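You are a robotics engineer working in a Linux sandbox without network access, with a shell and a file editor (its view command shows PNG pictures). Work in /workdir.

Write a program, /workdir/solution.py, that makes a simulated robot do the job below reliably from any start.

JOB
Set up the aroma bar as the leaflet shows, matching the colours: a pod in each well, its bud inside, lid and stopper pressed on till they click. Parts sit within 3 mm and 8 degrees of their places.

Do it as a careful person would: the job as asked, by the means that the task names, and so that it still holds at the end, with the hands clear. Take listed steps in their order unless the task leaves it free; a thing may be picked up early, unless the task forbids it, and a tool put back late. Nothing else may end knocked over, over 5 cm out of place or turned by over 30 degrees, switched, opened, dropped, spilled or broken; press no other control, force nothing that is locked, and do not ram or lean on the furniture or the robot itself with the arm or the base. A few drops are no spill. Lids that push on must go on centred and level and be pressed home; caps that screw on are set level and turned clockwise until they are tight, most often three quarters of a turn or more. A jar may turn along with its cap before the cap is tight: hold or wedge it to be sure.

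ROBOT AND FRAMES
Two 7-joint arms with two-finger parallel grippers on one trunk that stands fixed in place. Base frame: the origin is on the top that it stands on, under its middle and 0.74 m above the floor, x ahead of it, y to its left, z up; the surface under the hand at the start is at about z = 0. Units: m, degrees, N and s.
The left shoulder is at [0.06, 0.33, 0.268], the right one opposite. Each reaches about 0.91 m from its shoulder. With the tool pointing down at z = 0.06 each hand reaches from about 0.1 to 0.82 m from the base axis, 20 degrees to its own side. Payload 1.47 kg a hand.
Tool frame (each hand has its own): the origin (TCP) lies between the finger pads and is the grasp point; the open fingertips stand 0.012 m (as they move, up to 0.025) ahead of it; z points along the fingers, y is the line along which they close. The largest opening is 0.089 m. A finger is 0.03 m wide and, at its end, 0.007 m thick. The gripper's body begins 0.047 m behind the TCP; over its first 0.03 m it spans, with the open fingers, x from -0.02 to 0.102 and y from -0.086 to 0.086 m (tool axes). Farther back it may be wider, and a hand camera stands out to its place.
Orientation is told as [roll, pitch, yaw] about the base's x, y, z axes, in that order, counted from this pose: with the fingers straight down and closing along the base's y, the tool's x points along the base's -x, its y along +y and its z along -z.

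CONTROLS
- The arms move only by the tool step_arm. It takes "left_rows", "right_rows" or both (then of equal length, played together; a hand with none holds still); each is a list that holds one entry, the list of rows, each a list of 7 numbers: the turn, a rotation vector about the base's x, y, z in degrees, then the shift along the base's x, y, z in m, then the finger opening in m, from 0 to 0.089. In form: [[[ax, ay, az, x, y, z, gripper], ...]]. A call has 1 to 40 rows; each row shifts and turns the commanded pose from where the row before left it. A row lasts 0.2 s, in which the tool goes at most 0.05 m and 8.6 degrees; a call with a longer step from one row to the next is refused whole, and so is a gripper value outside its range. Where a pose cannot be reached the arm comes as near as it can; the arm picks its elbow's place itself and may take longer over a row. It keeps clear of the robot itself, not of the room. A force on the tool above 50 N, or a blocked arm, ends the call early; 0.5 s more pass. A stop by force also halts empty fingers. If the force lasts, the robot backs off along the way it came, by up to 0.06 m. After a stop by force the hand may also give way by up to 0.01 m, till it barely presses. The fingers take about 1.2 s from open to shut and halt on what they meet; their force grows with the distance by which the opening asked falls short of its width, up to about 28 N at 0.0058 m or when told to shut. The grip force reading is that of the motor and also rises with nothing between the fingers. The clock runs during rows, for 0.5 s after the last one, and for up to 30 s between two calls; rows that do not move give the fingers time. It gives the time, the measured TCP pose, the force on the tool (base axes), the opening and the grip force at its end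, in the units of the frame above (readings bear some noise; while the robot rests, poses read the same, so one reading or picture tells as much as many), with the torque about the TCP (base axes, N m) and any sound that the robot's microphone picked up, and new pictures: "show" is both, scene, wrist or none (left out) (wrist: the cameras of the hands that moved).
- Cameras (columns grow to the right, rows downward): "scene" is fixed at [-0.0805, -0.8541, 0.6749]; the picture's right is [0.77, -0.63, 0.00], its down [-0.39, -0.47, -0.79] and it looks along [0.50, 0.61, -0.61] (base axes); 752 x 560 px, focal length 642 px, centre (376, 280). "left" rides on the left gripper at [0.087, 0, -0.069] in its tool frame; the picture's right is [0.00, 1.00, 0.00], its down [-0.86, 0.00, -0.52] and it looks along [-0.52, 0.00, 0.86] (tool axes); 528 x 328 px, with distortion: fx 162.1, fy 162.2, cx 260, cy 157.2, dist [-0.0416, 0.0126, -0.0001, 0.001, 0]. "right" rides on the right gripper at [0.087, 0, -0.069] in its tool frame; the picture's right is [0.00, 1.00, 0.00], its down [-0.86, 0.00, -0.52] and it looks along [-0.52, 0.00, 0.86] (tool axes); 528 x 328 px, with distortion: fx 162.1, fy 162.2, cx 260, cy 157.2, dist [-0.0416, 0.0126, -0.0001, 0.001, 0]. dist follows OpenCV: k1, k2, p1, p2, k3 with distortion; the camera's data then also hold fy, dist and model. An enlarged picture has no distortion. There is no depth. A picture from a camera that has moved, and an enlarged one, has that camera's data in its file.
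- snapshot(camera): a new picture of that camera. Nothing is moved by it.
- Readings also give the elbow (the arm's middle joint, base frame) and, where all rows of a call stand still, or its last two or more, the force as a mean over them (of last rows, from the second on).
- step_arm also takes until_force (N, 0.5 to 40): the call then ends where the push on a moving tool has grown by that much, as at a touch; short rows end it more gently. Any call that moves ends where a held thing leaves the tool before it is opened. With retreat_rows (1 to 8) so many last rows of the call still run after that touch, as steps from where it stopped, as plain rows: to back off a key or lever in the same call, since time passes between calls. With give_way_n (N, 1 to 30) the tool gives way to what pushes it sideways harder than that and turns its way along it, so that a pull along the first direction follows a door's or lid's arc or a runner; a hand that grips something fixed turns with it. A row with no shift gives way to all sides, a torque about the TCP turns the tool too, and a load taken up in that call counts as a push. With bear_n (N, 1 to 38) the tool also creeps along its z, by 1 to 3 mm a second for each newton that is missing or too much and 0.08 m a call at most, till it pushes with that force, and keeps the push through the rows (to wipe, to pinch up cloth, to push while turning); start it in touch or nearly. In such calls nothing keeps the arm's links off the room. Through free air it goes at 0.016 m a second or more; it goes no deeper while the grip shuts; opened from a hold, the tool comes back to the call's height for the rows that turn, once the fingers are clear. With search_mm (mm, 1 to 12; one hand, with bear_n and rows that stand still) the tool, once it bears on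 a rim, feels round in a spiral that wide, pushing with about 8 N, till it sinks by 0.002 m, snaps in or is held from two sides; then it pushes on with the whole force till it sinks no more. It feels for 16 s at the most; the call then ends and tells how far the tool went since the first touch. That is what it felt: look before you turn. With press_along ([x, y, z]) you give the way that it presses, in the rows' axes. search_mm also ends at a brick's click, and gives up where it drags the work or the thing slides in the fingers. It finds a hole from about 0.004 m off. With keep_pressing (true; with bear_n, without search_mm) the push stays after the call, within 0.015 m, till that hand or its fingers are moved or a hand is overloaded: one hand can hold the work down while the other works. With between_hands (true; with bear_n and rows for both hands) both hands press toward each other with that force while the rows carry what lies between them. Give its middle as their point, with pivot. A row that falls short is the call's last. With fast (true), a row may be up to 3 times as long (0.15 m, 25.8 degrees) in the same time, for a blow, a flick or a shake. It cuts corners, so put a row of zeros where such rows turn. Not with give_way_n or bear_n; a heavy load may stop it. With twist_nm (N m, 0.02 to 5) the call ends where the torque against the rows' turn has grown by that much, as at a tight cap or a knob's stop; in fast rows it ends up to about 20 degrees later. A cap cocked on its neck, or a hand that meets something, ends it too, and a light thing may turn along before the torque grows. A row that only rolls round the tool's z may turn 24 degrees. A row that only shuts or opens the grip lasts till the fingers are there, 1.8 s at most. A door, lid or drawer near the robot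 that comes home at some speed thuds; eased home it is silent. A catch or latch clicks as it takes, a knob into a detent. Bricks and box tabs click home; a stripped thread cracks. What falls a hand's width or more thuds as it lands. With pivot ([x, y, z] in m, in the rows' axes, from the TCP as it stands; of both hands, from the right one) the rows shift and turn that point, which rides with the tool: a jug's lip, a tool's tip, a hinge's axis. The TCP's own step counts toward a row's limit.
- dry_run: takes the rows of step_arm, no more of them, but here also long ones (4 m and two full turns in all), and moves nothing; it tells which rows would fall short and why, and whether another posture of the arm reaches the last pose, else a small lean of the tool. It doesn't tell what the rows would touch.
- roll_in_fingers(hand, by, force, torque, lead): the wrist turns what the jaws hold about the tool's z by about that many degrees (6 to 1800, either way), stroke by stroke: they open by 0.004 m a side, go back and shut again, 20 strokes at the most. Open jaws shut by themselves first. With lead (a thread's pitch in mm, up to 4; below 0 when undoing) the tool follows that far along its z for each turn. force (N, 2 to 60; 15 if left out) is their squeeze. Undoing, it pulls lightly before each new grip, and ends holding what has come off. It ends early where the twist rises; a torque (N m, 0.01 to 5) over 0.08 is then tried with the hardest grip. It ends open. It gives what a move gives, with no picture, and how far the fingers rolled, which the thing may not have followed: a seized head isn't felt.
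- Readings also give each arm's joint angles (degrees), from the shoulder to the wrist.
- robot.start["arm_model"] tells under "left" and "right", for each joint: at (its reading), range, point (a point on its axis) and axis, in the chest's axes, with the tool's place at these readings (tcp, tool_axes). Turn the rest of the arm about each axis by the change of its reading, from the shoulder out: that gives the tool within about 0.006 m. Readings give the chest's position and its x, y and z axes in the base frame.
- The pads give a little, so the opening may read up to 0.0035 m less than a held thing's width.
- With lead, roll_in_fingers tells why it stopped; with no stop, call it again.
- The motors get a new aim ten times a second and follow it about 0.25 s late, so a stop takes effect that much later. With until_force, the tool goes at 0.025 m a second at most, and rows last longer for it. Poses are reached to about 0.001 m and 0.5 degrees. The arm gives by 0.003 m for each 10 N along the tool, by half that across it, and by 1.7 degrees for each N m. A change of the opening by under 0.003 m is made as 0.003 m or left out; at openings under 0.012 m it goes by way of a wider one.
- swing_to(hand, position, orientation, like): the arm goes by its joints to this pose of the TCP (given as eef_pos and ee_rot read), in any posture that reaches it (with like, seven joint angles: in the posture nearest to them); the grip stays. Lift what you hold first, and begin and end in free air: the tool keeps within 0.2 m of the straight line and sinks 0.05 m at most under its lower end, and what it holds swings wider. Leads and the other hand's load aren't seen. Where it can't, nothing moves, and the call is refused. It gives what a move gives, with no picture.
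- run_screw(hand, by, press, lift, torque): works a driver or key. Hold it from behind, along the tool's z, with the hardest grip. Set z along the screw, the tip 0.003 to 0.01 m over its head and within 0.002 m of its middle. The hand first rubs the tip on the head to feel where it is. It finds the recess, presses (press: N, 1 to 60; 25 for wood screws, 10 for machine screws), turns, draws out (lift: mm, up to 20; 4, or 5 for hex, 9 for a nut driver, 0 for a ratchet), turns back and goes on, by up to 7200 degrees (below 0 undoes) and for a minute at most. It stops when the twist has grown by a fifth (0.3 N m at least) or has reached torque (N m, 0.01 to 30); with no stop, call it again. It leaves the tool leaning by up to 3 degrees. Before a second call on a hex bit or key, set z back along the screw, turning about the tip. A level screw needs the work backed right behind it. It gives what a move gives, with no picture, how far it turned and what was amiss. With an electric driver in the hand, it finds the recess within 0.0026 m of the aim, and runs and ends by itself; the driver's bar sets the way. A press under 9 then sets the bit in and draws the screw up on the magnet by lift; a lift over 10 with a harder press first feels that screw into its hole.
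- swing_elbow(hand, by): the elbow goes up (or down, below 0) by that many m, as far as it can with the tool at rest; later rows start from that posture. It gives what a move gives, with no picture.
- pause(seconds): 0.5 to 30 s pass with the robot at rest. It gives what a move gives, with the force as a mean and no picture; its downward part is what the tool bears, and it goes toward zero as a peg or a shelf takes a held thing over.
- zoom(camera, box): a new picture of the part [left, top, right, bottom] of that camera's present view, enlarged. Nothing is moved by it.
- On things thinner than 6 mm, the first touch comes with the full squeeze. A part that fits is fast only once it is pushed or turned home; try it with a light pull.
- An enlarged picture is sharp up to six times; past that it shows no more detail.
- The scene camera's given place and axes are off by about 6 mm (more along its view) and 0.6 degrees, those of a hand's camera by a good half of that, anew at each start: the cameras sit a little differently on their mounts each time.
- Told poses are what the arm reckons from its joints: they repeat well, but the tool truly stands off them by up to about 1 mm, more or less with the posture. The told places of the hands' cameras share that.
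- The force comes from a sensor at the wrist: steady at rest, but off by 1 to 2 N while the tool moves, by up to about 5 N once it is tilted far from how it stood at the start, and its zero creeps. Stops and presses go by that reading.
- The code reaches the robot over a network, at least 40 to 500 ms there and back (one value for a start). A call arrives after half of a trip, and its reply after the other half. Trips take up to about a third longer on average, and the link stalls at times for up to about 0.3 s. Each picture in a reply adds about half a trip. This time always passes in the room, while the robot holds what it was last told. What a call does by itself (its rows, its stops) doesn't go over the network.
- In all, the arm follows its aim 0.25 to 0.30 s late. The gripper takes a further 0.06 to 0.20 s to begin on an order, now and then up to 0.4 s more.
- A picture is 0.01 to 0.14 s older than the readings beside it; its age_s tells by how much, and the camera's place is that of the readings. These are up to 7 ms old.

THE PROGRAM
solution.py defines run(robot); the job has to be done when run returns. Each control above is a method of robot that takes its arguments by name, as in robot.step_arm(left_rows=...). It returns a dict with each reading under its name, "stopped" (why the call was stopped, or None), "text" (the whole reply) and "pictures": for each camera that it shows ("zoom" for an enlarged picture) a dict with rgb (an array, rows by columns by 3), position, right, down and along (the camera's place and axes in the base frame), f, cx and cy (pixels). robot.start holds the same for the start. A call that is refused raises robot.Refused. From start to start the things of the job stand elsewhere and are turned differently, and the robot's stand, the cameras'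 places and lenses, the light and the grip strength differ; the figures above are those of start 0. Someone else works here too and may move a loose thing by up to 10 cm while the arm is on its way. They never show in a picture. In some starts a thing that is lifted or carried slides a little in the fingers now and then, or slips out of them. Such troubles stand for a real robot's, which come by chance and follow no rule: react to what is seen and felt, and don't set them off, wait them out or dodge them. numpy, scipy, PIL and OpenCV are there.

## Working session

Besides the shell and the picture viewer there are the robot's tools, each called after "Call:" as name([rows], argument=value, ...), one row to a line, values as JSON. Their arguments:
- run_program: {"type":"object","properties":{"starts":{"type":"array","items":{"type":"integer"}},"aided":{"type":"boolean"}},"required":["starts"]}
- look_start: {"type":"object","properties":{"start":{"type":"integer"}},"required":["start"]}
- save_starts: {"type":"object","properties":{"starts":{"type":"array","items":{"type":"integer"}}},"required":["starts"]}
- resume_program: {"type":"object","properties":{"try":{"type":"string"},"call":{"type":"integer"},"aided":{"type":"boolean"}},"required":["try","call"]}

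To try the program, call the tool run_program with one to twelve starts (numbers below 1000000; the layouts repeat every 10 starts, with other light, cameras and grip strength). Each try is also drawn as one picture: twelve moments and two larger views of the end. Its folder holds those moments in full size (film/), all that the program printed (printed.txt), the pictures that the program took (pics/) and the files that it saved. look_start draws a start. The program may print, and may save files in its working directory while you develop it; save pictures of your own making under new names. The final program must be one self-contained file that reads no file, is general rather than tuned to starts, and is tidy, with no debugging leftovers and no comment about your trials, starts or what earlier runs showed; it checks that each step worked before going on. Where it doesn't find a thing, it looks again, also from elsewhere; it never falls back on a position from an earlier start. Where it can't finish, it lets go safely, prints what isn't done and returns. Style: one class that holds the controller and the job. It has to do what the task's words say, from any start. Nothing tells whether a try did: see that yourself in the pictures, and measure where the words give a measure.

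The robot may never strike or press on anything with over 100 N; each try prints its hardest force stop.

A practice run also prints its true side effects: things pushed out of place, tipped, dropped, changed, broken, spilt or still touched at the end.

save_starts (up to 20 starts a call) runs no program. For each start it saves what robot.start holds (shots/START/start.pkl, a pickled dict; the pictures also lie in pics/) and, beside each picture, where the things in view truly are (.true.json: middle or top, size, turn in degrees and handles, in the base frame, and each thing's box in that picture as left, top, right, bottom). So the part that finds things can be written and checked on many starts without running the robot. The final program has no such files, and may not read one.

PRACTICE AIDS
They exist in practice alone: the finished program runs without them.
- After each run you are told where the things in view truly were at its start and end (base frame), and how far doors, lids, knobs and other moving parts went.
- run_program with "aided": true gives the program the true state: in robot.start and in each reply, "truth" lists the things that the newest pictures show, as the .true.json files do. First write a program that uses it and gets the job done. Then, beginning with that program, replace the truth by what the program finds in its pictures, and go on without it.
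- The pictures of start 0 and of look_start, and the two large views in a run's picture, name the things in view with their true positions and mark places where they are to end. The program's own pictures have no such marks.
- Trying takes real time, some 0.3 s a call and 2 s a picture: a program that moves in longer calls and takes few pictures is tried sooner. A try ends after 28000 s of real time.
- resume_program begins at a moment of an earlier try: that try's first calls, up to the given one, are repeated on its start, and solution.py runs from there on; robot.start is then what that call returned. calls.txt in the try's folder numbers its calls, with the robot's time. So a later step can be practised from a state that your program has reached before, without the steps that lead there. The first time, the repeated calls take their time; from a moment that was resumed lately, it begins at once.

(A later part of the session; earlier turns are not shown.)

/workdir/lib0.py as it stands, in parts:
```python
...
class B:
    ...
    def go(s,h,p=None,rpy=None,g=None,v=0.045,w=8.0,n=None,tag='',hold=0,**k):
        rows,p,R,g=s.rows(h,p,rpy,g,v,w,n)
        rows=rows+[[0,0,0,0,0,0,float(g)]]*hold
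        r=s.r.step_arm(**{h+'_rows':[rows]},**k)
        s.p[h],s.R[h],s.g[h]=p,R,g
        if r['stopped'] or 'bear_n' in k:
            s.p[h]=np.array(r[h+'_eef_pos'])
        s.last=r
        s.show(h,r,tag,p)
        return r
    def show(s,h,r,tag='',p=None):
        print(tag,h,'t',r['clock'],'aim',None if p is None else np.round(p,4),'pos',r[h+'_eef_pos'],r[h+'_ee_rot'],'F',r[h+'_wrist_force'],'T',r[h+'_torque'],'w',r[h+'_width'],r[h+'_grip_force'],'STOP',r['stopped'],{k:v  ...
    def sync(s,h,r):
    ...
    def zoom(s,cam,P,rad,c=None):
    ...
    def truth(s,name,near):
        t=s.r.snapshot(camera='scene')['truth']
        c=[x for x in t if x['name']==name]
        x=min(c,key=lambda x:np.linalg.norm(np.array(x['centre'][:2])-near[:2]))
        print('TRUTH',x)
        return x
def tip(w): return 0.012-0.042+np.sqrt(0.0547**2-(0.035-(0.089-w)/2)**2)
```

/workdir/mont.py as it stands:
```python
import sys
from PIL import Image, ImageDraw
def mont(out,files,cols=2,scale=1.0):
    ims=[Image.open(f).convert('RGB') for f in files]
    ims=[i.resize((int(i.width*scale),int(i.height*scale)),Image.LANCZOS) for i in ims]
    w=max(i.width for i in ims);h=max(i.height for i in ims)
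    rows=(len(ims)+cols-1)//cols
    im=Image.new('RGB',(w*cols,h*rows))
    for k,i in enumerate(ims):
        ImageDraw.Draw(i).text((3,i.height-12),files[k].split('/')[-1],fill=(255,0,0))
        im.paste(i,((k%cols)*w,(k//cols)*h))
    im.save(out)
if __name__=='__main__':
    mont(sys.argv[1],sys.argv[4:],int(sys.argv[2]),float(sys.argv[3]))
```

View /workdir/v/a.png

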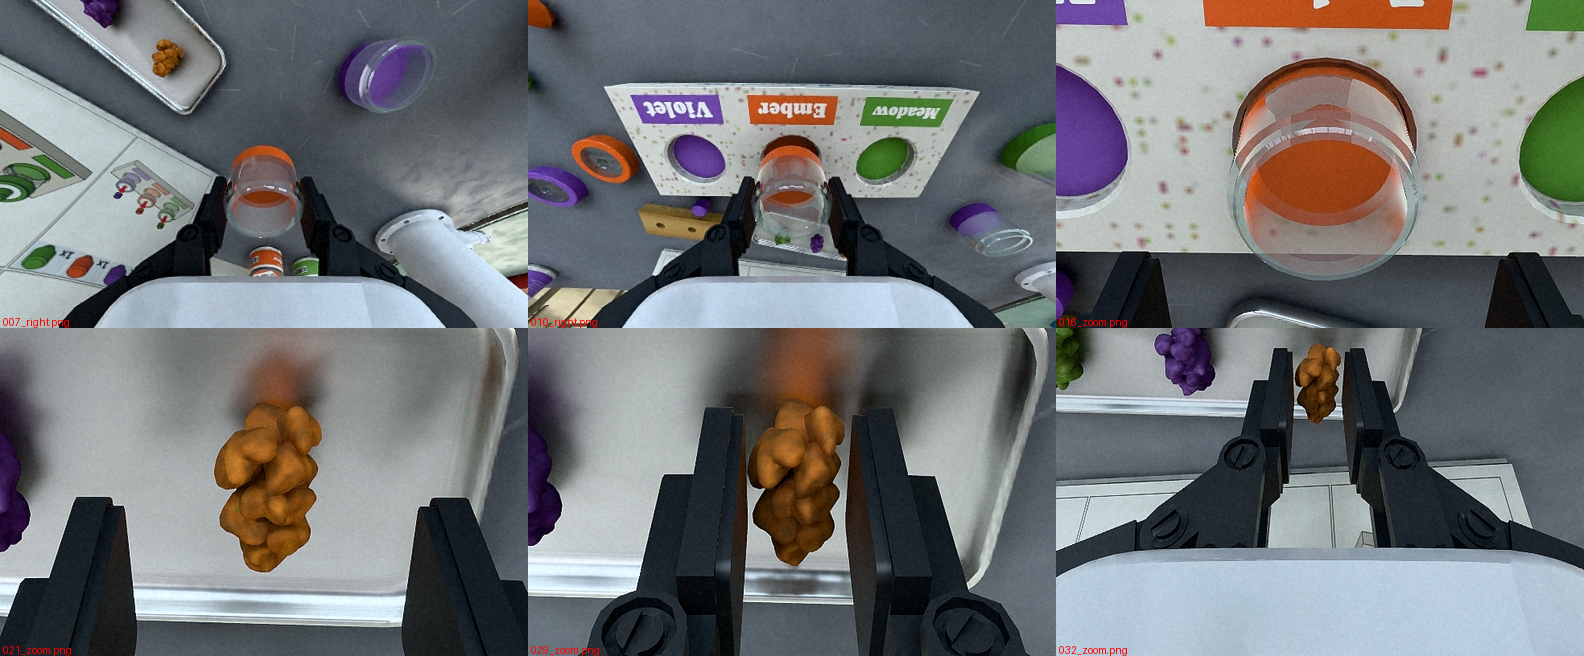

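```bash
cd /workdir; sed -i "s/,'STOP',r\['stopped'\],{k:v for k,v in r.items() if not k.startswith(('left','right','chest'))/,'STOP',(r['stopped'] or '')[:75],{k:v for k,v in r.items() if not k.startswith(('left','right','chest','stopped'))/; s/print('TRUTH',x)/print('TRUTH',x['name'],x['centre'],x['yaw'],x['tilt'],x['foot_top_z'])/; s/,'T',r\[h+'_torque'\]//; s/        s.show(h,r,tag,p)/        if tag or r['stopped']: s.show(h,r,tag,p)/" lib0.py; sed -n 17,29p runs/006_start9/calls.txt | tr '\n' ';'
cat lib0.py > solution.py; cat >> solution.py <<'E'
def run(robot):
    b=B(robot);h='right'
    a=np.radians(-34);well=np.array([0.348,-0.217])+0.012*np.array([-np.sin(a),np.cos(a)])
    b.go(h,g=0.018,tag='grip')
    b.go(h,hold=4,tag='wait')
    b.go(h,[0.375,-0.004,0.12],v=0.02,tag='lift')
    b.truth('sample bud',[0.375,-0.004])
    b.go(h,[*well,0.12],[0,0,-34],tag='carry')
    b.go(h,[*well,0.10])
    b.truth('sample bud',well)
    b.go(h,[*well,0.07],v=0.003,until_force=3,tag='down')
    b.zoom(h,[*well,0.06],0.04)
    b.zoom('scene',[*well,0.06],0.06)
    b.truth('sample bud',well)
    b.go(h,b.p[h]+[0,0,0.001])
    b.go(h,g=0.027,tag='open',hold=3)
    b.truth('sample bud',well)
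    b.go(h,[*well,0.12],g=0.075)
    b.zoom(h,[*well,0.04],0.04)
    b.go(h,[0.538,-0.318,0.12],[0,0,0])
    b.go(h,[0.538,-0.318,0.003+tip(0.058)],v=0.02)
    b.go(h,g=0.045,tag='grip lid')
    b.go(h,[0.538,-0.318,0.12],v=0.02)
    b.go(h,[*well,0.12],[0,0,0])
    b.go(h,[*well,0.10])
    b.zoom(h,[*well,0.07],0.05)
    b.truth('pod lid',well)
    b.go(h,[*well,0.07],v=0.003,until_force=3,tag='down')
    b.truth('pod lid',well)
    for i in range(7):
        r=b.go(h,b.p[h]+[0,0,-0.002],tag='press')
        if r[h+'_wrist_force'][2]>35: break
    b.truth('pod lid',well)
    b.go(h,r[h+'_eef_pos'])
    b.go(h,g=0.075,tag='open')
    b.go(h,[*well,0.12])
    b.zoom(h,[*well,0.06],0.04)
    b.truth('pod lid',well)
    b.go(h,[0.446,-0.411,0.12],[0,0,0],g=0.04)
    b.go(h,[0.446,-0.411,0.009+tip(0.02)],v=0.02)
    b.go(h,g=0.012,tag='grip stopper')
    b.go(h,[0.446,-0.411,0.13],v=0.02)
    b.go(h,[*well,0.13],[0,0,0])
    b.go(h,[*well,0.115])
    b.zoom(h,[*well,0.08],0.03)
    b.truth('pod stopper',well)
    b.go(h,[*well,0.09],v=0.003,until_force=3,tag='down')
    b.truth('pod stopper',well)
    for i in range(7):
        r=b.go(h,b.p[h]+[0,0,-0.002],tag='press')
        if r[h+'_wrist_force'][2]>35: break
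    b.go(h,r[h+'_eef_pos'])
    b.go(h,g=0.04,tag='open')
    b.go(h,[*well,0.14])
    b.zoom(h,[*well,0.07],0.04)
    b.truth('pod stopper',well)
E
```

```text
17 23.5 s snapshot;18 23.6 s zoom;19 25.4 s step_arm;20 26.6 s step_arm;21 27.7 s step_arm;22 29.1 s step_arm;23 30.5 s step_arm;24 30.5 s snapshot;25 30.6 s zoom;26 31.4 s step_arm;27 31.5 s snapshot;28 31.6 s zoom;29 31.6 s snapshot;
```

Call:
resume_program(try="006_start9", call=19, aided=true)

```text
start 9: the program crashed; ended at 36 s after 10 calls; force stops 0; side effects: aroma bud orange is still touched; picture: runs/007_start9/film.png
truly, at the start (base frame, m): aroma plinth middle [0.348, -0.217, 0.014], turned -34.0 degrees; aroma pod middle [0.123, -0.058, 0.024], turned -156.0 degrees; sample bud middle [0.443, -0.096, 0.014], turned 26.0 degrees; aroma pod middle [0.305, 0.099, 0.024], turned -133.0 degrees; sample bud middle [0.375, -0.004, 0.014], turned 38.0 degrees; aroma pod middle [0.188, 0.042, 0.024], turned -47.0 degrees; sample bud middle [0.409, -0.05, 0.014], turned 50.0 degrees; pod lid middle [0.74, -0.398, 0.007], turned -9.0 degrees; pod stopper middle [0.515, -0.404, 0.011], turned 151.0 degrees; pod lid middle [0.538, -0.318, 0.007], turned -45.0 degrees; pod stopper middle [0.446, -0.411, 0.011], turned -101.0 degrees; pod lid middle [0.638, -0.335, 0.007], turned -159.0 degrees; pod stopper middle [0.499, -0.207, 0.011], turned 160.0 degrees; leaflet middle [0.583, 0.052, 0.133], turned -47.0 degrees; sample dish middle [0.409, -0.05, 0.006], turned -54.0 degrees; stopper block middle [0.545, -0.184, 0.008], turned -45.0 degrees
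truly, at the end (base frame, m): aroma plinth middle [0.348, -0.217, 0.014], turned -34.0 degrees; aroma pod middle [0.123, -0.058, 0.024], turned -156.0 degrees; sample bud middle [0.443, -0.096, 0.014], turned 26.0 degrees; aroma pod middle [0.355, -0.207, 0.042], turned -157.0 degrees; sample bud middle [0.361, -0.145, 0.05], turned -12.0 degrees; aroma pod middle [0.188, 0.042, 0.024], turned -47.0 degrees; sample bud middle [0.409, -0.05, 0.014], turned 50.0 degrees; pod lid middle [0.74, -0.398, 0.007], turned -9.0 degrees; pod stopper middle [0.515, -0.404, 0.011], turned 151.0 degrees; pod lid middle [0.538, -0.318, 0.007], turned -45.0 degrees; pod stopper middle [0.446, -0.411, 0.011], turned -101.0 degrees; pod lid middle [0.638, -0.335, 0.007], turned -159.0 degrees; pod stopper middle [0.499, -0.207, 0.011], turned 160.0 degrees; sample dish middle [0.409, -0.05, 0.006], turned -54.0 degrees; stopper block middle [0.545, -0.184, 0.008], turned -45.0 degrees; leaflet middle [0.583, 0.052, 0.133], turned -47.0 degrees
grip right t 26.8 aim [ 0.3754 -0.0041  0.0336] pos [0.3754, -0.0041, 0.0337] [-0.1, 0.1, 38.1] F [-0.2, 0.1, 0.5] w 0.0196 2.9 STOP  {}
wait right t 28.5 aim [ 0.3754 -0.0041  0.0336] pos [0.3754, -0.0041, 0.0337] [-0.1, 0.1, 38.1] F [-0.1, 0.1, 0.3] w 0.0196 2.4 STOP  {}
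lift right t 30.1 aim [ 0.375 -0.004  0.12 ] pos [0.3745, -0.0046, 0.1209] [-0.1, 0.1, 38.1] F [-0.3, 0.3, 0.5] w 0.0196 2.3 STOP  {}
TRUTH sample bud [0.375, -0.005, 0.101] 38.0 0 [0.091, 0.111]
carry right t 32.4 aim [ 0.3547 -0.2071  0.12  ] pos [0.3609, -0.1448, 0.1199] [-0.1, -0.3, -11.8] F [-0.7, 0.5, 0.5] w 0.0196 3.3 STOP  {}
TRUTH sample bud [0.361, -0.145, 0.08] -12.0 0 [0.07, 0.09]
down right t 35.9 aim [ 0.3547 -0.2071  0.07  ] pos [0.361, -0.1444, 0.07] [-0.1, -0.2, -11.8] F [-0.6, -0.3, 0.0] w 0.0196 2.9 STOP  {}
Traceback (most recent call last):
  File "solution.py", line 65, in run
    b.zoom('scene',[*well,0.06],0.06)
    ~~~~~~^^^^^^^^^^^^^^^^^^^^^^^^^^^
  File "solution.py", line 37, in zoom
    c=c or (s.r.start['pictures']['scene'] if cam=='scene' else None)
            ~~~~~~~~~~~~~~~~~~~~~^^^^^^^^^
KeyError: 'scene'
```

```bash
cd /workdir; d=$(ls -d runs/* | tail -1); head -n -8 $d/printed.txt; tail -1 $d/calls.txt; python3 mont.py v/a.png 3 0.8 $(ls $d/pics/*zoom.png)
```

```text
grip right t 26.8 aim [ 0.3754 -0.0041  0.0336] pos [0.3754, -0.0041, 0.0337] [-0.1, 0.1, 38.1] F [-0.2, 0.1, 0.5] w 0.0196 2.9 STOP  {}
wait right t 28.5 aim [ 0.3754 -0.0041  0.0336] pos [0.3754, -0.0041, 0.0337] [-0.1, 0.1, 38.1] F [-0.1, 0.1, 0.3] w 0.0196 2.4 STOP  {}
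lift right t 30.1 aim [ 0.375 -0.004  0.12 ] pos [0.3745, -0.0046, 0.1209] [-0.1, 0.1, 38.1] F [-0.3, 0.3, 0.5] w 0.0196 2.3 STOP  {}
TRUTH sample bud [0.375, -0.005, 0.101] 38.0 0 [0.091, 0.111]
carry right t 32.4 aim [ 0.3547 -0.2071  0.12  ] pos [0.3609, -0.1448, 0.1199] [-0.1, -0.3, -11.8] F [-0.7, 0.5, 0.5] w 0.0196 3.3 STOP  {}
TRUTH sample bud [0.361, -0.145, 0.08] -12.0 0 [0.07, 0.09]
down right t 35.9 aim [ 0.3547 -0.2071  0.07  ] pos [0.361, -0.1444, 0.07] [-0.1, -0.2, -11.8] F [-0.6, -0.3, 0.0] w 0.0196 2.9 STOP  {}
Traceback (most recent call last):
29 36.1 s zoom
```

View /workdir/v/a.png

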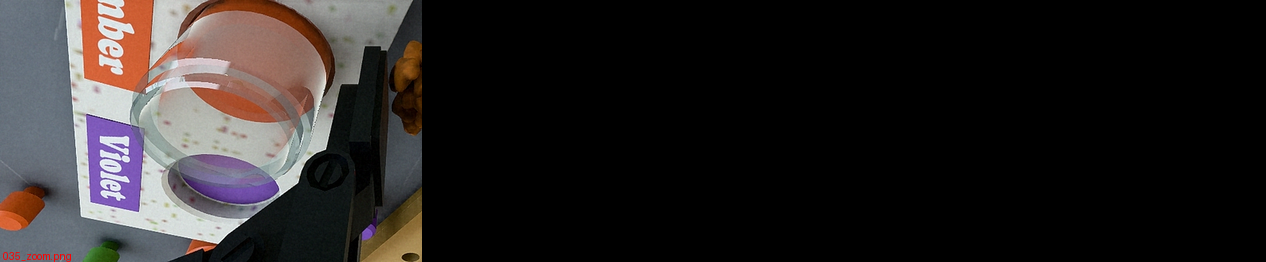

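```bash
cd /workdir; python3 - <<'E'
for f in('lib0.py','solution.py'):
    s=open(f).read()
    s=s.replace("c=c or (s.r.start['pictures']['scene'] if cam=='scene' else None)","pass")
    s=s.replace("if not k.startswith(('left','right','chest','stopped'))","if not k.startswith(('left_','right_','left joints','right joints','chest','stopped'))")
    s=s.replace("if tag or r['stopped']:","if tag or r['stopped'] or 'short' in r['text']:")
    s=s.replace("[0,0,-34],tag='carry'","[0,0,146],tag='carry'").replace("0.12],[0,0,0])","0.12],[0,0,60])").replace("0.13],[0,0,0])","0.13],[0,0,60])").replace("0.12],[0,0,0],g","0.12],[0,0,60],g")
    open(f,'w').write(s)
E
```

```text
(no output)
```

Call:
resume_program(try="006_start9", call=19, aided=true)

```text
start 9: the program ran to its end; ended at 85 s after 68 calls; force stops 0; side effects: none; picture: runs/008_start9/film.png
truly, at the start (base frame, m): aroma plinth middle [0.348, -0.217, 0.014], turned -34.0 degrees; aroma pod middle [0.123, -0.058, 0.024], turned -156.0 degrees; sample bud middle [0.443, -0.096, 0.014], turned 26.0 degrees; aroma pod middle [0.305, 0.099, 0.024], turned -133.0 degrees; sample bud middle [0.375, -0.004, 0.014], turned 38.0 degrees; aroma pod middle [0.188, 0.042, 0.024], turned -47.0 degrees; sample bud middle [0.409, -0.05, 0.014], turned 50.0 degrees; pod lid middle [0.74, -0.398, 0.007], turned -9.0 degrees; pod stopper middle [0.515, -0.404, 0.011], turned 151.0 degrees; pod lid middle [0.538, -0.318, 0.007], turned -45.0 degrees; pod stopper middle [0.446, -0.411, 0.011], turned -101.0 degrees; pod lid middle [0.638, -0.335, 0.007], turned -159.0 degrees; pod stopper middle [0.499, -0.207, 0.011], turned 160.0 degrees; leaflet middle [0.583, 0.052, 0.133], turned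 -47.0 degrees; sample dish middle [0.409, -0.05, 0.006], turned -54.0 degrees; stopper block middle [0.545, -0.184, 0.008], turned -45.0 degrees
truly, at the end (base frame, m): aroma plinth middle [0.348, -0.217, 0.014], turned -34.0 degrees; aroma pod middle [0.123, -0.058, 0.024], turned -156.0 degrees; sample bud middle [0.443, -0.096, 0.014], turned 26.0 degrees; aroma pod middle [0.355, -0.207, 0.042], turned -156.0 degrees; sample bud middle [0.358, -0.2, 0.044], turned 146.0 degrees; aroma pod middle [0.188, 0.042, 0.024], turned -47.0 degrees; sample bud middle [0.409, -0.05, 0.014], turned 50.0 degrees; pod lid middle [0.74, -0.398, 0.007], turned -9.0 degrees; pod stopper middle [0.515, -0.404, 0.011], turned 151.0 degrees; pod lid middle [0.355, -0.207, 0.067], turned -43.0 degrees; pod stopper middle [0.355, -0.207, 0.078], turned -101.0 degrees; pod lid middle [0.638, -0.335, 0.007], turned -159.0 degrees; pod stopper middle [0.499, -0.207, 0.011], turned 160.0 degrees; sample dish middle [0.409, -0.05, 0.006], turned -54.0 degrees; stopper block middle [0.545, -0.184, 0.008], turned -45.0 degrees; flower tin middle [0.254, 0.41, 0.023], turned -80.0 degrees
s right t 56.4 aim [ 0.3543 -0.208   0.0776] pos [0.3562, -0.2067, 0.0847] [-0.1, -0.4, 59.8] F [-4.9, -2.5, 19.1] w 0.0572 27.3 STOP  {}
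press right t 57.2 aim [ 0.3543 -0.208   0.0756] pos [0.356, -0.207, 0.0825] [0.1, -0.4, 59.9] F [-6.3, -0.3, 17.8] w 0.0572 27.9 STOP  {'heard': 'snap'}
press right t 58.0 aim [ 0.3543 -0.208   0.0736] pos [0.3558, -0.2067, 0.081] [0.1, -0.4, 59.7] F [-7.1, -1.7, 20.7] w 0.0572 28.0 STOP  {}
press right t 58.9 aim [ 0.3543 -0.208   0.0716] pos [0.3559, -0.2067, 0.0809] [0.3, -0.4, 59.8] F [-8.3, -1.8, 24.0] w 0.0572 28.1 STOP  {}
TRUTH pod lid [0.356, -0.207, 0.067] -43.0 0 [0.06, 0.074]
open right t 61.4 aim [ 0.3559 -0.2067  0.0809] pos [0.3555, -0.2061, 0.0811] [0.1, -0.3, 59.8] F [0.1, 0.2, -0.1] w 0.0752 0.0 STOP  {}
TRUTH pod lid [0.355, -0.207, 0.067] -43.0 0 [0.06, 0.074]
grip stopper right t 67.8 aim [ 0.446  -0.411   0.0337] pos [0.446, -0.4102, 0.0331] [0.2, -0.2, 59.8] F [-0.5, -0.1, 0.6] w 0.0192 18.5 STOP  {}
TRUTH pod stopper [0.355, -0.208, 0.093] -101.0 0 [0.082, 0.103]
down right t 75.3 aim [ 0.3547 -0.2071  0.09  ] pos [0.3555, -0.2068, 0.1041] [0.1, -0.2, 59.8] F [-0.1, 0.1, 0.1] w 0.02 18.0 STOP stopped in row 6 (right hand): the force on the tool changed by as much as  {}
TRUTH pod stopper [0.355, -0.208, 0.082] -101.0 0 [0.071, 0.092]
press right t 77.1 aim [ 0.3555 -0.2068  0.1021] pos [0.3554, -0.2067, 0.1025] [0.1, -0.3, 59.8] F [0.0, -0.4, 0.1] w 0.02 17.9 STOP  {}
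press right t 77.9 aim [ 0.3555 -0.2068  0.1001] pos [0.3551, -0.2067, 0.1015] [0.1, -0.3, 59.9] F [-0.6, -0.2, 3.0] w 0.02 18.0 STOP  {}
press right t 78.7 aim [ 0.3555 -0.2068  0.0981] pos [0.356, -0.2065, 0.1015] [0.1, -0.3, 59.8] F [-2.1, -1.4, 7.0] w 0.02 17.8 STOP  {}
press right t 79.5 aim [ 0.3555 -0.2068  0.0961] pos [0.3562, -0.2062, 0.1014] [0.1, -0.3, 59.8] F [-4.0, -0.9, 12.4] w 0.02 18.0 STOP  {}
press right t 80.3 aim [ 0.3555 -0.2068  0.0941] pos [0.3564, -0.206, 0.1012] [-0.1, -0.3, 59.8] F [-3.8, -2.6, 15.7] w 0.02 17.8 STOP  {}
press right t 81.2 aim [ 0.3555 -0.2068  0.0921] pos [0.3563, -0.2061, 0.1003] [0.1, -0.3, 59.8] F [-5.8, -1.3, 17.5] w 0.02 17.6 STOP  {'heard': 'snap'}
press right t 82.0 aim [ 0.3555 -0.2068  0.0901] pos [0.3565, -0.206, 0.0997] [0.1, -0.3, 59.8] F [-7.8, -1.1, 22.3] w 0.02 17.9 STOP  {}
open right t 84.0 aim [ 0.3565 -0.206   0.0997] pos [0.3555, -0.2055, 0.0997] [0.1, -0.4, 59.8] F [-0.4, 0.2, -0.1] w 0.0396 0.0 STOP  {}
TRUTH pod stopper [0.355, -0.207, 0.078] -101.0 0 [0.067, 0.088]
```

```bash
cd /workdir; d=$(ls -d runs/* | tail -1); head -n -8 $d/printed.txt; tail -1 $d/calls.txt; python3 mont.py v/a.png 3 0.8 $(ls $d/pics/*zoom.png)
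```

```text
grip right t 26.8 aim [ 0.3754 -0.0041  0.0336] pos [0.3754, -0.0041, 0.0337] [-0.1, 0.1, 38.1] F [-0.2, 0.1, 0.5] w 0.0196 2.9 STOP  {}
wait right t 28.5 aim [ 0.3754 -0.0041  0.0336] pos [0.3754, -0.0041, 0.0337] [-0.1, 0.1, 38.1] F [-0.1, 0.1, 0.3] w 0.0196 2.4 STOP  {}
lift right t 30.1 aim [ 0.375 -0.004  0.12 ] pos [0.3745, -0.0046, 0.1209] [-0.1, 0.1, 38.1] F [-0.3, 0.3, 0.5] w 0.0196 2.3 STOP  {}
TRUTH sample bud [0.375, -0.005, 0.101] 38.0 0 [0.091, 0.111]
carry right t 33.6 aim [ 0.3547 -0.2071  0.12  ] pos [0.3553, -0.2072, 0.1203] [-0.1, -0.3, 146.2] F [-0.5, 0.1, -0.1] w 0.0196 3.3 STOP  {}
TRUTH sample bud [0.355, -0.208, 0.08] 146.0 0 [0.07, 0.09]
down right t 36.2 aim [ 0.3547 -0.2071  0.07  ] pos [0.3555, -0.207, 0.0896] [0.0, -0.3, 146.0] F [-0.7, 0.1, 0.5] w 0.0196 2.6 STOP stopped in row 6 (right hand): the force on the tool changed by as much as  {}
TRUTH sample bud [0.355, -0.207, 0.07] 146.0 0 [0.06, 0.08]
open right t 39.1 aim [ 0.3555 -0.207   0.0906] pos [0.3547, -0.2073, 0.0912] [-0.1, -0.2, 146.0] F [0.2, 0.3, 1.6] w 0.0272 0.0 STOP  {}
TRUTH sample bud [0.358, -0.201, 0.044] 146.0 60 [0.029, 0.059]
grip lid right t 46.6 aim [ 0.538  -0.318   0.0241] pos [0.5376, -0.318, 0.0243] [0.0, 0.0, 59.8] F [-0.4, 0.1, 0.6] w 0.0572 27.8 STOP  {}
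TRUTH pod lid [0.354, -0.207, 0.083] -45.0 0 [0.076, 0.09]
down right t 53.0 aim [ 0.3547 -0.2071  0.07  ] pos [0.3543, -0.208, 0.0856] [0.2, -0.3, 59.9] F [-0.3, 0.3, 0.8] w 0.0572 27.8 STOP stopped in row 7 (right hand): the force on the tool changed by as much as  {}
TRUTH pod lid [0.354, -0.208, 0.068] -45.0 0 [0.061, 0.076]
press right t 53.9 aim [ 0.3543 -0.208   0.0836] pos [0.3546, -0.2075, 0.0854] [0.1, -0.3, 59.9] F [-2.1, -0.4, 6.2] w 0.0572 27.7 STOP  {}
press right t 54.8 aim [ 0.3543 -0.208   0.0816] pos [0.3551, -0.2075, 0.0853] [0.1, -0.3, 59.9] F [-3.0, -0.3, 10.6] w 0.0572 28.3 STOP  {}
press right t 55.6 aim [ 0.3543 -0.208   0.0796] pos [0.356, -0.2071, 0.0853] [0.1, -0.3, 59.9] F [-4.9, -1.2, 15.6] w 0.0572 28.3 STOP  {}
press right t 56.4 aim [ 0.3543 -0.208   0.0776] pos [0.3562, -0.2067, 0.0847] [-0.1, -0.4, 59.8] F [-4.9, -2.5, 19.1] w 0.0572 27.3 STOP  {}
press right t 57.2 aim [ 0.3543 -0.208   0.0756] pos [0.356, -0.207, 0.0825] [0.1, -0.4, 59.9] F [-6.3, -0.3, 17.8] w 0.0572 27.9 STOP  {'heard': 'snap'}
press right t 58.0 aim [ 0.3543 -0.208   0.0736] pos [0.3558, -0.2067, 0.081] [0.1, -0.4, 59.7] F [-7.1, -1.7, 20.7] w 0.0572 28.0 STOP  {}
press right t 58.9 aim [ 0.3543 -0.208   0.0716] pos [0.3559, -0.2067, 0.0809] [0.3, -0.4, 59.8] F [-8.3, -1.8, 24.0] w 0.0572 28.1 STOP  {}
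TRUTH pod lid [0.356, -0.207, 0.067] -43.0 0 [0.06, 0.074]
open right t 61.4 aim [ 0.3559 -0.2067  0.0809] pos [0.3555, -0.2061, 0.0811] [0.1, -0.3, 59.8] F [0.1, 0.2, -0.1] w 0.0752 0.0 STOP  {}
TRUTH pod lid [0.355, -0.207, 0.067] -43.0 0 [0.06, 0.074]
grip stopper right t 67.8 aim [ 0.446  -0.411   0.0337] pos [0.446, -0.4102, 0.0331] [0.2, -0.2, 59.8] F [-0.5, -0.1, 0.6] w 0.0192 18.5 STOP  {}
TRUTH pod stopper [0.355, -0.208, 0.093] -101.0 0 [0.082, 0.103]
down right t 75.3 aim [ 0.3547 -0.2071  0.09  ] pos [0.3555, -0.2068, 0.1041] [0.1, -0.2, 59.8] F [-0.1, 0.1, 0.1] w 0.02 18.0 STOP stopped in row 6 (right hand): the force on the tool changed by as much as  {}
TRUTH pod stopper [0.355, -0.208, 0.082] -101.0 0 [0.071, 0.092]
press right t 77.1 aim [ 0.3555 -0.2068  0.1021] pos [0.3554, -0.2067, 0.1025] [0.1, -0.3, 59.8] F [0.0, -0.4, 0.1] w 0.02 17.9 STOP  {}
87 85.0 s snapshot
```

View /workdir/v/a.png

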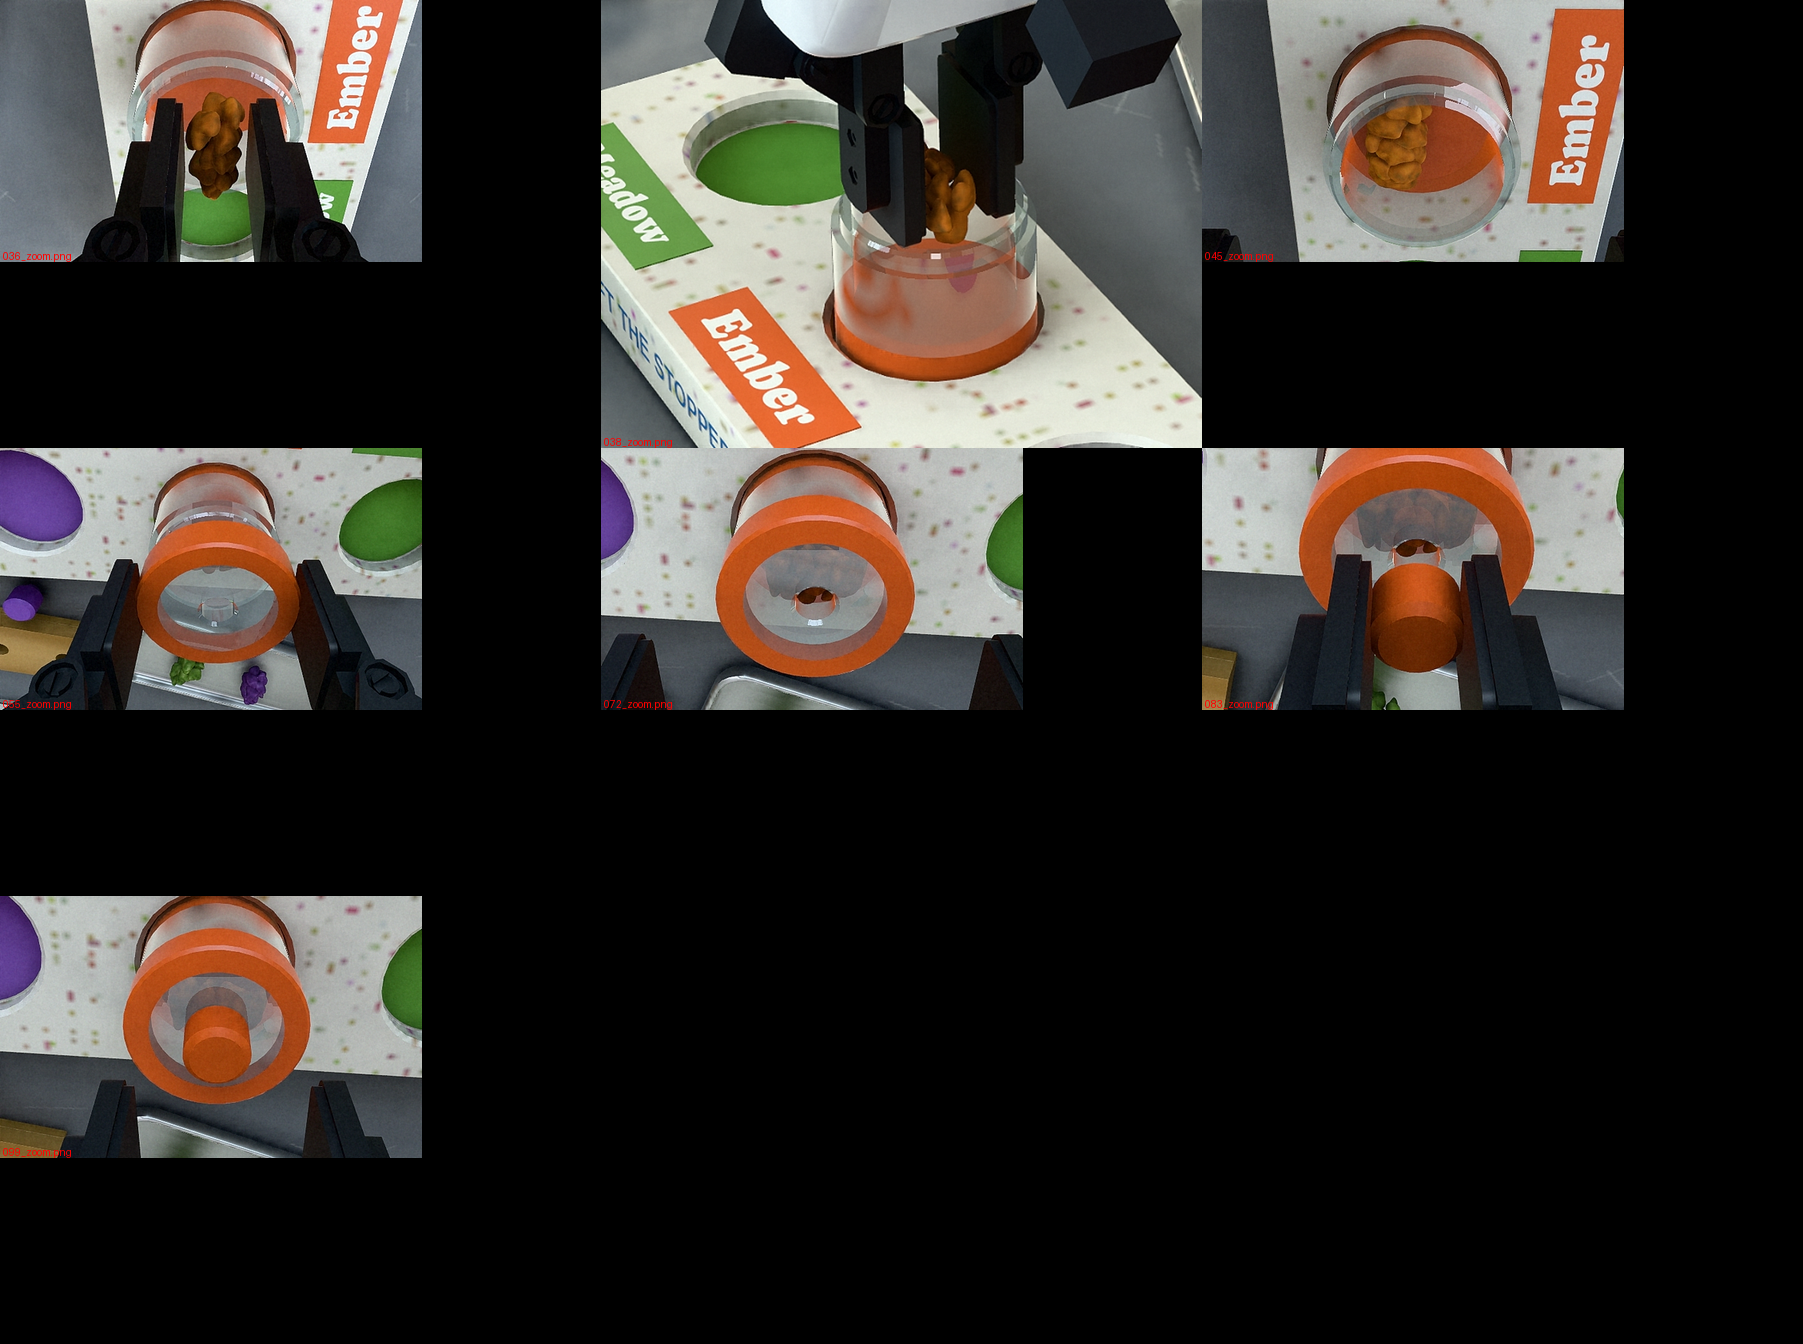

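```bash
cd /workdir; cat lib0.py > solution.py; cat >> solution.py <<'E'
def run(robot):
    b=B(robot);h='right'
    def T(near):
        t=robot.snapshot(camera='right')['truth']
        x=min([x for x in t if x['name']=='sample bud'],key=lambda x:np.linalg.norm(np.array(x['centre'][:2])-near[:2]))
        return x
    spot=np.array([0.30,0.02]);x=T([0.375,-0.004]);yaw=38
    for tz,g,op in [(0.009,0.018,0.04),(0.009,0.018,0.027),(0.011,0.018,0.04),(0.006,0.018,0.04),(0.009,0.016,0.04),(0.009,0.016,0.06),(0.009,0.018,0.024),(0.011,0.018,0.024),(0.009,0.014,0.04),(0.009,0.018,0.04)]:
        c=x['centre'];z0=c[2]-0.014
        b.go(h,[c[0],c[1],z0+0.05],[0,0,x['yaw']],g=0.04)
        b.go(h,[c[0],c[1],z0+tz+tip(0.02)])
        r=b.go(h,g=g)
        b.go(h,[c[0],c[1],0.07],v=0.02)
        b.go(h,[*spot,0.07],[0,0,yaw])
        r2=b.go(h,[*spot,0.035+tip(0.02)],hold=2)
        y=T(spot)
        b.go(h,g=op,hold=3)
        x=T(spot)
        print(tz,g,op,'w',r[h+'_width'],r[h+'_grip_force'],r2[h+'_width'],r2[h+'_grip_force'],'held',y['centre'],y['yaw'],y['tilt'],'->',x['centre'],x['yaw'],x['tilt'])
E
```

```text
(no output)
```

Call:
resume_program(try="006_start9", call=19, aided=true)

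```text
start 9: the program ran to its end; ended at 121 s after 91 calls; force stops 0; side effects: none; picture: runs/009_start9/film.png
truly, at the start (base frame, m): aroma plinth middle [0.348, -0.217, 0.014], turned -34.0 degrees; aroma pod middle [0.123, -0.058, 0.024], turned -156.0 degrees; sample bud middle [0.443, -0.096, 0.014], turned 26.0 degrees; aroma pod middle [0.305, 0.099, 0.024], turned -133.0 degrees; sample bud middle [0.375, -0.004, 0.014], turned 38.0 degrees; aroma pod middle [0.188, 0.042, 0.024], turned -47.0 degrees; sample bud middle [0.409, -0.05, 0.014], turned 50.0 degrees; pod lid middle [0.74, -0.398, 0.007], turned -9.0 degrees; pod stopper middle [0.515, -0.404, 0.011], turned 151.0 degrees; pod lid middle [0.538, -0.318, 0.007], turned -45.0 degrees; pod stopper middle [0.446, -0.411, 0.011], turned -101.0 degrees; pod lid middle [0.638, -0.335, 0.007], turned -159.0 degrees; pod stopper middle [0.499, -0.207, 0.011], turned 160.0 degrees; leaflet middle [0.583, 0.052, 0.133], turned -47.0 degrees; sample dish middle [0.409, -0.05, 0.006], turned -54.0 degrees; stopper block middle [0.545, -0.184, 0.008], turned -45.0 degrees
truly, at the end (base frame, m): aroma plinth middle [0.348, -0.217, 0.014], turned -34.0 degrees; aroma pod middle [0.123, -0.058, 0.024], turned -156.0 degrees; sample bud middle [0.41, -0.071, 0.014], turned 28.0 degrees; aroma pod middle [0.355, -0.207, 0.042], turned -157.0 degrees; sample bud middle [0.251, -0.047, 0.01], turned -100.0 degrees; aroma pod middle [0.188, 0.042, 0.024], turned -47.0 degrees; sample bud middle [0.374, -0.027, 0.014], turned 53.0 degrees; pod lid middle [0.74, -0.398, 0.007], turned -9.0 degrees; pod stopper middle [0.515, -0.404, 0.011], turned 151.0 degrees; pod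 lid middle [0.538, -0.318, 0.007], turned -45.0 degrees; pod stopper middle [0.446, -0.411, 0.011], turned -101.0 degrees; pod lid middle [0.638, -0.335, 0.007], turned -159.0 degrees; pod stopper middle [0.499, -0.207, 0.011], turned 160.0 degrees; sample dish middle [0.378, -0.03, 0.006], turned -50.0 degrees; leaflet middle [0.583, 0.052, 0.133], turned -47.0 degrees; stopper block middle [0.545, -0.184, 0.008], turned -45.0 degrees
0.009 0.018 0.04 w 0.0196 2.3 0.0196 3.0 held [0.301, 0.02, 0.04] 38.0 0 -> [0.307, 0.006, 0.012] 119.0 153
0.009 0.018 0.027 w 0.0196 3.8 0.0188 1.5 held [0.3, 0.019, 0.034] 38.0 163 -> [0.291, 0.032, 0.01] 41.0 120
0.011 0.018 0.04 w 0.0192 3.7 0.0196 3.6 held [0.3, 0.019, 0.038] 38.0 120 -> [0.295, 0.021, 0.01] 47.0 120
0.006 0.018 0.04 w 0.0188 2.1 0.0192 2.5 held [0.297, 0.017, 0.036] 38.0 130 -> [0.301, -0.016, 0.01] 105.0 0
0.009 0.016 0.04 w 0.0184 5.4 0.018 4.1 held [0.299, 0.019, 0.034] 38.0 4 -> [0.285, 0.023, 0.01] 52.0 60
0.009 0.016 0.06 w 0.0176 4.9 0.0172 2.7 held [0.298, 0.018, 0.033] 38.0 59 -> [0.299, 0.018, 0.021] 38.0 60
0.009 0.018 0.024 w 0.0192 3.7 0.0192 3.1 held [0.3, 0.019, 0.041] 38.0 59 -> [0.291, 0.034, 0.01] 38.0 120
0.011 0.018 0.024 w 0.0188 0.8 0.0184 0.1 held [0.29, 0.034, 0.01] 38.0 120 -> [0.29, 0.034, 0.01] 38.0 120
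0.009 0.014 0.04 w 0.0172 8.6 0.0168 7.9 held [0.299, 0.018, 0.034] 38.0 109 -> [0.296, -0.003, 0.01] 98.0 0
0.009 0.018 0.04 w 0.0192 3.4 0.0192 2.8 held [0.287, 0.009, 0.035] 39.0 6 -> [0.251, -0.047, 0.01] -100.0 60
```

View /workdir/runs/009_start9/film.png

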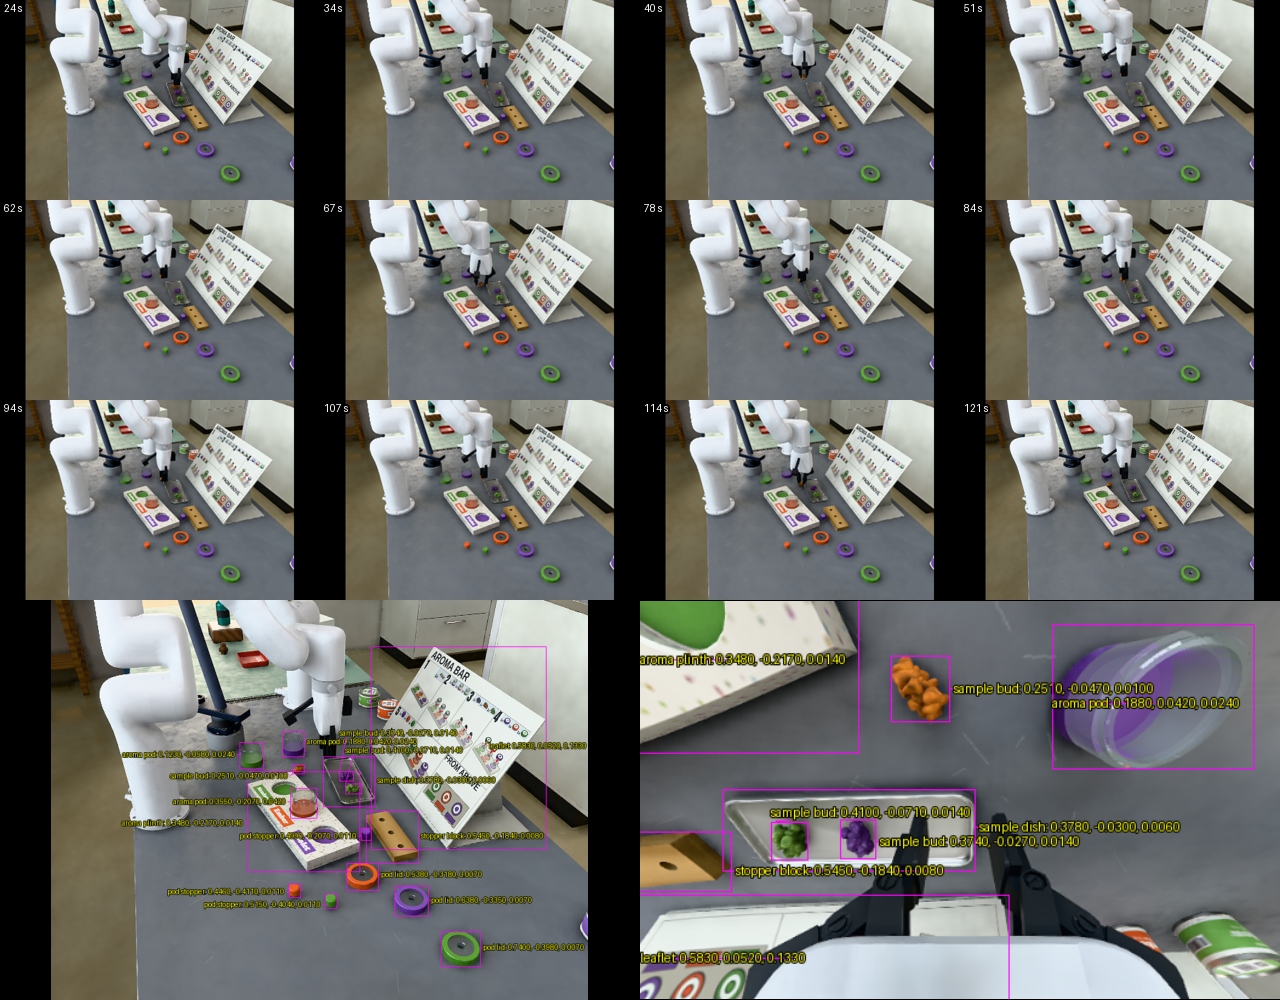

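```bash
cd /workdir; sed -i "s/spot=np.array(\[0.30,0.02\])/spot=np.array([0.27,-0.02])/; s/        return x\$/        return x/; s/,x\['yaw'\],x\['tilt'\])\$/,x['yaw'],x['tilt'],[t['centre'] for t in robot.snapshot(camera='right')['truth'] if t['name']=='sample dish'])/" solution.py; tail -3 solution.py
```

```text
        b.go(h,g=op,hold=3)
        x=T(spot)
        print(tz,g,op,'w',r[h+'_width'],r[h+'_grip_force'],r2[h+'_width'],r2[h+'_grip_force'],'held',y['centre'],y['yaw'],y['tilt'],'->',x['centre'],x['yaw'],x['tilt'],[t['centre'] for t in robot.snapshot(camera='right')['truth'] if t['name']=='sample dish'])
```

Call:
resume_program(try="006_start9", call=19, aided=true)

```text
start 9: the program ran to its end; ended at 132 s after 101 calls; force stops 0; side effects: aroma bud orange broken; picture: runs/010_start9/film.png
truly, at the start (base frame, m): aroma plinth middle [0.348, -0.217, 0.014], turned -34.0 degrees; aroma pod middle [0.123, -0.058, 0.024], turned -156.0 degrees; sample bud middle [0.443, -0.096, 0.014], turned 26.0 degrees; aroma pod middle [0.305, 0.099, 0.024], turned -133.0 degrees; sample bud middle [0.375, -0.004, 0.014], turned 38.0 degrees; aroma pod middle [0.188, 0.042, 0.024], turned -47.0 degrees; sample bud middle [0.409, -0.05, 0.014], turned 50.0 degrees; pod lid middle [0.74, -0.398, 0.007], turned -9.0 degrees; pod stopper middle [0.515, -0.404, 0.011], turned 151.0 degrees; pod lid middle [0.538, -0.318, 0.007], turned -45.0 degrees; pod stopper middle [0.446, -0.411, 0.011], turned -101.0 degrees; pod lid middle [0.638, -0.335, 0.007], turned -159.0 degrees; pod stopper middle [0.499, -0.207, 0.011], turned 160.0 degrees; leaflet middle [0.583, 0.052, 0.133], turned -47.0 degrees; sample dish middle [0.409,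 -0.05, 0.006], turned -54.0 degrees; stopper block middle [0.545, -0.184, 0.008], turned -45.0 degrees
truly, at the end (base frame, m): aroma plinth middle [0.348, -0.217, 0.014], turned -34.0 degrees; aroma pod middle [0.123, -0.058, 0.024], turned -156.0 degrees; sample bud middle [0.443, -0.096, 0.014], turned 26.0 degrees; aroma pod middle [0.355, -0.207, 0.042], turned -157.0 degrees; sample bud middle [0.285, -0.048, 0.01], turned 89.0 degrees; aroma pod middle [0.188, 0.042, 0.024], turned -47.0 degrees; sample bud middle [0.409, -0.05, 0.014], turned 50.0 degrees; pod lid middle [0.74, -0.398, 0.007], turned -9.0 degrees; pod stopper middle [0.515, -0.404, 0.011], turned 151.0 degrees; pod lid middle [0.538, -0.318, 0.007], turned -45.0 degrees; pod stopper middle [0.446, -0.411, 0.011], turned -101.0 degrees; pod lid middle [0.638, -0.335, 0.007], turned -159.0 degrees; pod stopper middle [0.499, -0.207, 0.011], turned 160.0 degrees; sample dish middle [0.409, -0.05, 0.006], turned -54.0 degrees; leaflet middle [0.583, 0.052, 0.133], turned -47.0 degrees; stopper block middle [0.545, -0.184, 0.008], turned -45.0 degrees
0.009 0.018 0.04 w 0.0196 2.3 0.0196 3.3 held [0.27, -0.02, 0.04] 37.0 0 -> [0.252, -0.019, 0.01] 180.0 120 [[0.409, -0.05, 0.006]]
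 right t 46.1 aim [ 0.27 -0.02  0.07] pos [0.2669, -0.0202, 0.0687] [0.2, -0.2, 61.2] F [-0.1, -0.2, 0.1] w 0.0196 2.7 STOP  {'right hand out of reach, approached as far as the arm can': 'row 16 (row 16: joint 7 at its end (1 is at the shoulder); short by 0.001 m and 7.0 degrees)'}
0.009 0.018 0.027 w 0.0196 2.8 0.0196 2.7 held [0.267, -0.02, 0.039] 61.0 120 -> [0.321, -0.046, 0.01] 51.0 120 [[0.409, -0.05, 0.006]]
0.011 0.018 0.04 w 0.022 7.8 0.022 7.4 held [0.268, -0.02, 0.039] 40.0 120 -> [0.299, -0.036, 0.01] 80.0 60 [[0.409, -0.05, 0.006]]
0.006 0.018 0.04 w 0.022 7.8 0.022 8.0 held [0.267, -0.02, 0.043] 40.0 60 -> [0.268, -0.049, 0.01] 98.0 60 [[0.409, -0.05, 0.006]]
0.009 0.016 0.04 w 0.0208 10.1 0.0204 9.9 held [0.267, -0.022, 0.04] 39.0 60 -> [0.276, -0.03, 0.01] 82.0 1 [[0.409, -0.05, 0.006]]
0.009 0.016 0.06 w 0.0208 9.5 0.0208 9.0 held [0.267, -0.021, 0.04] 39.0 2 -> [0.301, -0.079, 0.01] 56.0 60 [[0.409, -0.05, 0.006]]
0.009 0.018 0.024 w 0.0212 6.5 0.0212 5.9 held [0.268, -0.021, 0.04] 39.0 61 -> [0.293, -0.039, 0.01] 96.0 120 [[0.409, -0.05, 0.006]]
0.011 0.018 0.024 w 0.0216 7.8 0.0216 7.2 held [0.267, -0.021, 0.038] 39.0 119 -> [0.267, -0.041, 0.01] 94.0 178 [[0.409, -0.05, 0.006]]
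0.009 0.014 0.04 w 0.0192 11.4 0.0192 11.5 held [0.267, -0.022, 0.039] 40.0 179 -> [0.272, -0.038, 0.009] 87.0 118 [[0.409, -0.05, 0.006]]
0.009 0.018 0.04 w 0.0212 6.6 0.0212 6.5 held [0.267, -0.021, 0.04] 39.0 118 -> [0.285, -0.048, 0.01] 89.0 2 [[0.409, -0.05, 0.006]]
```

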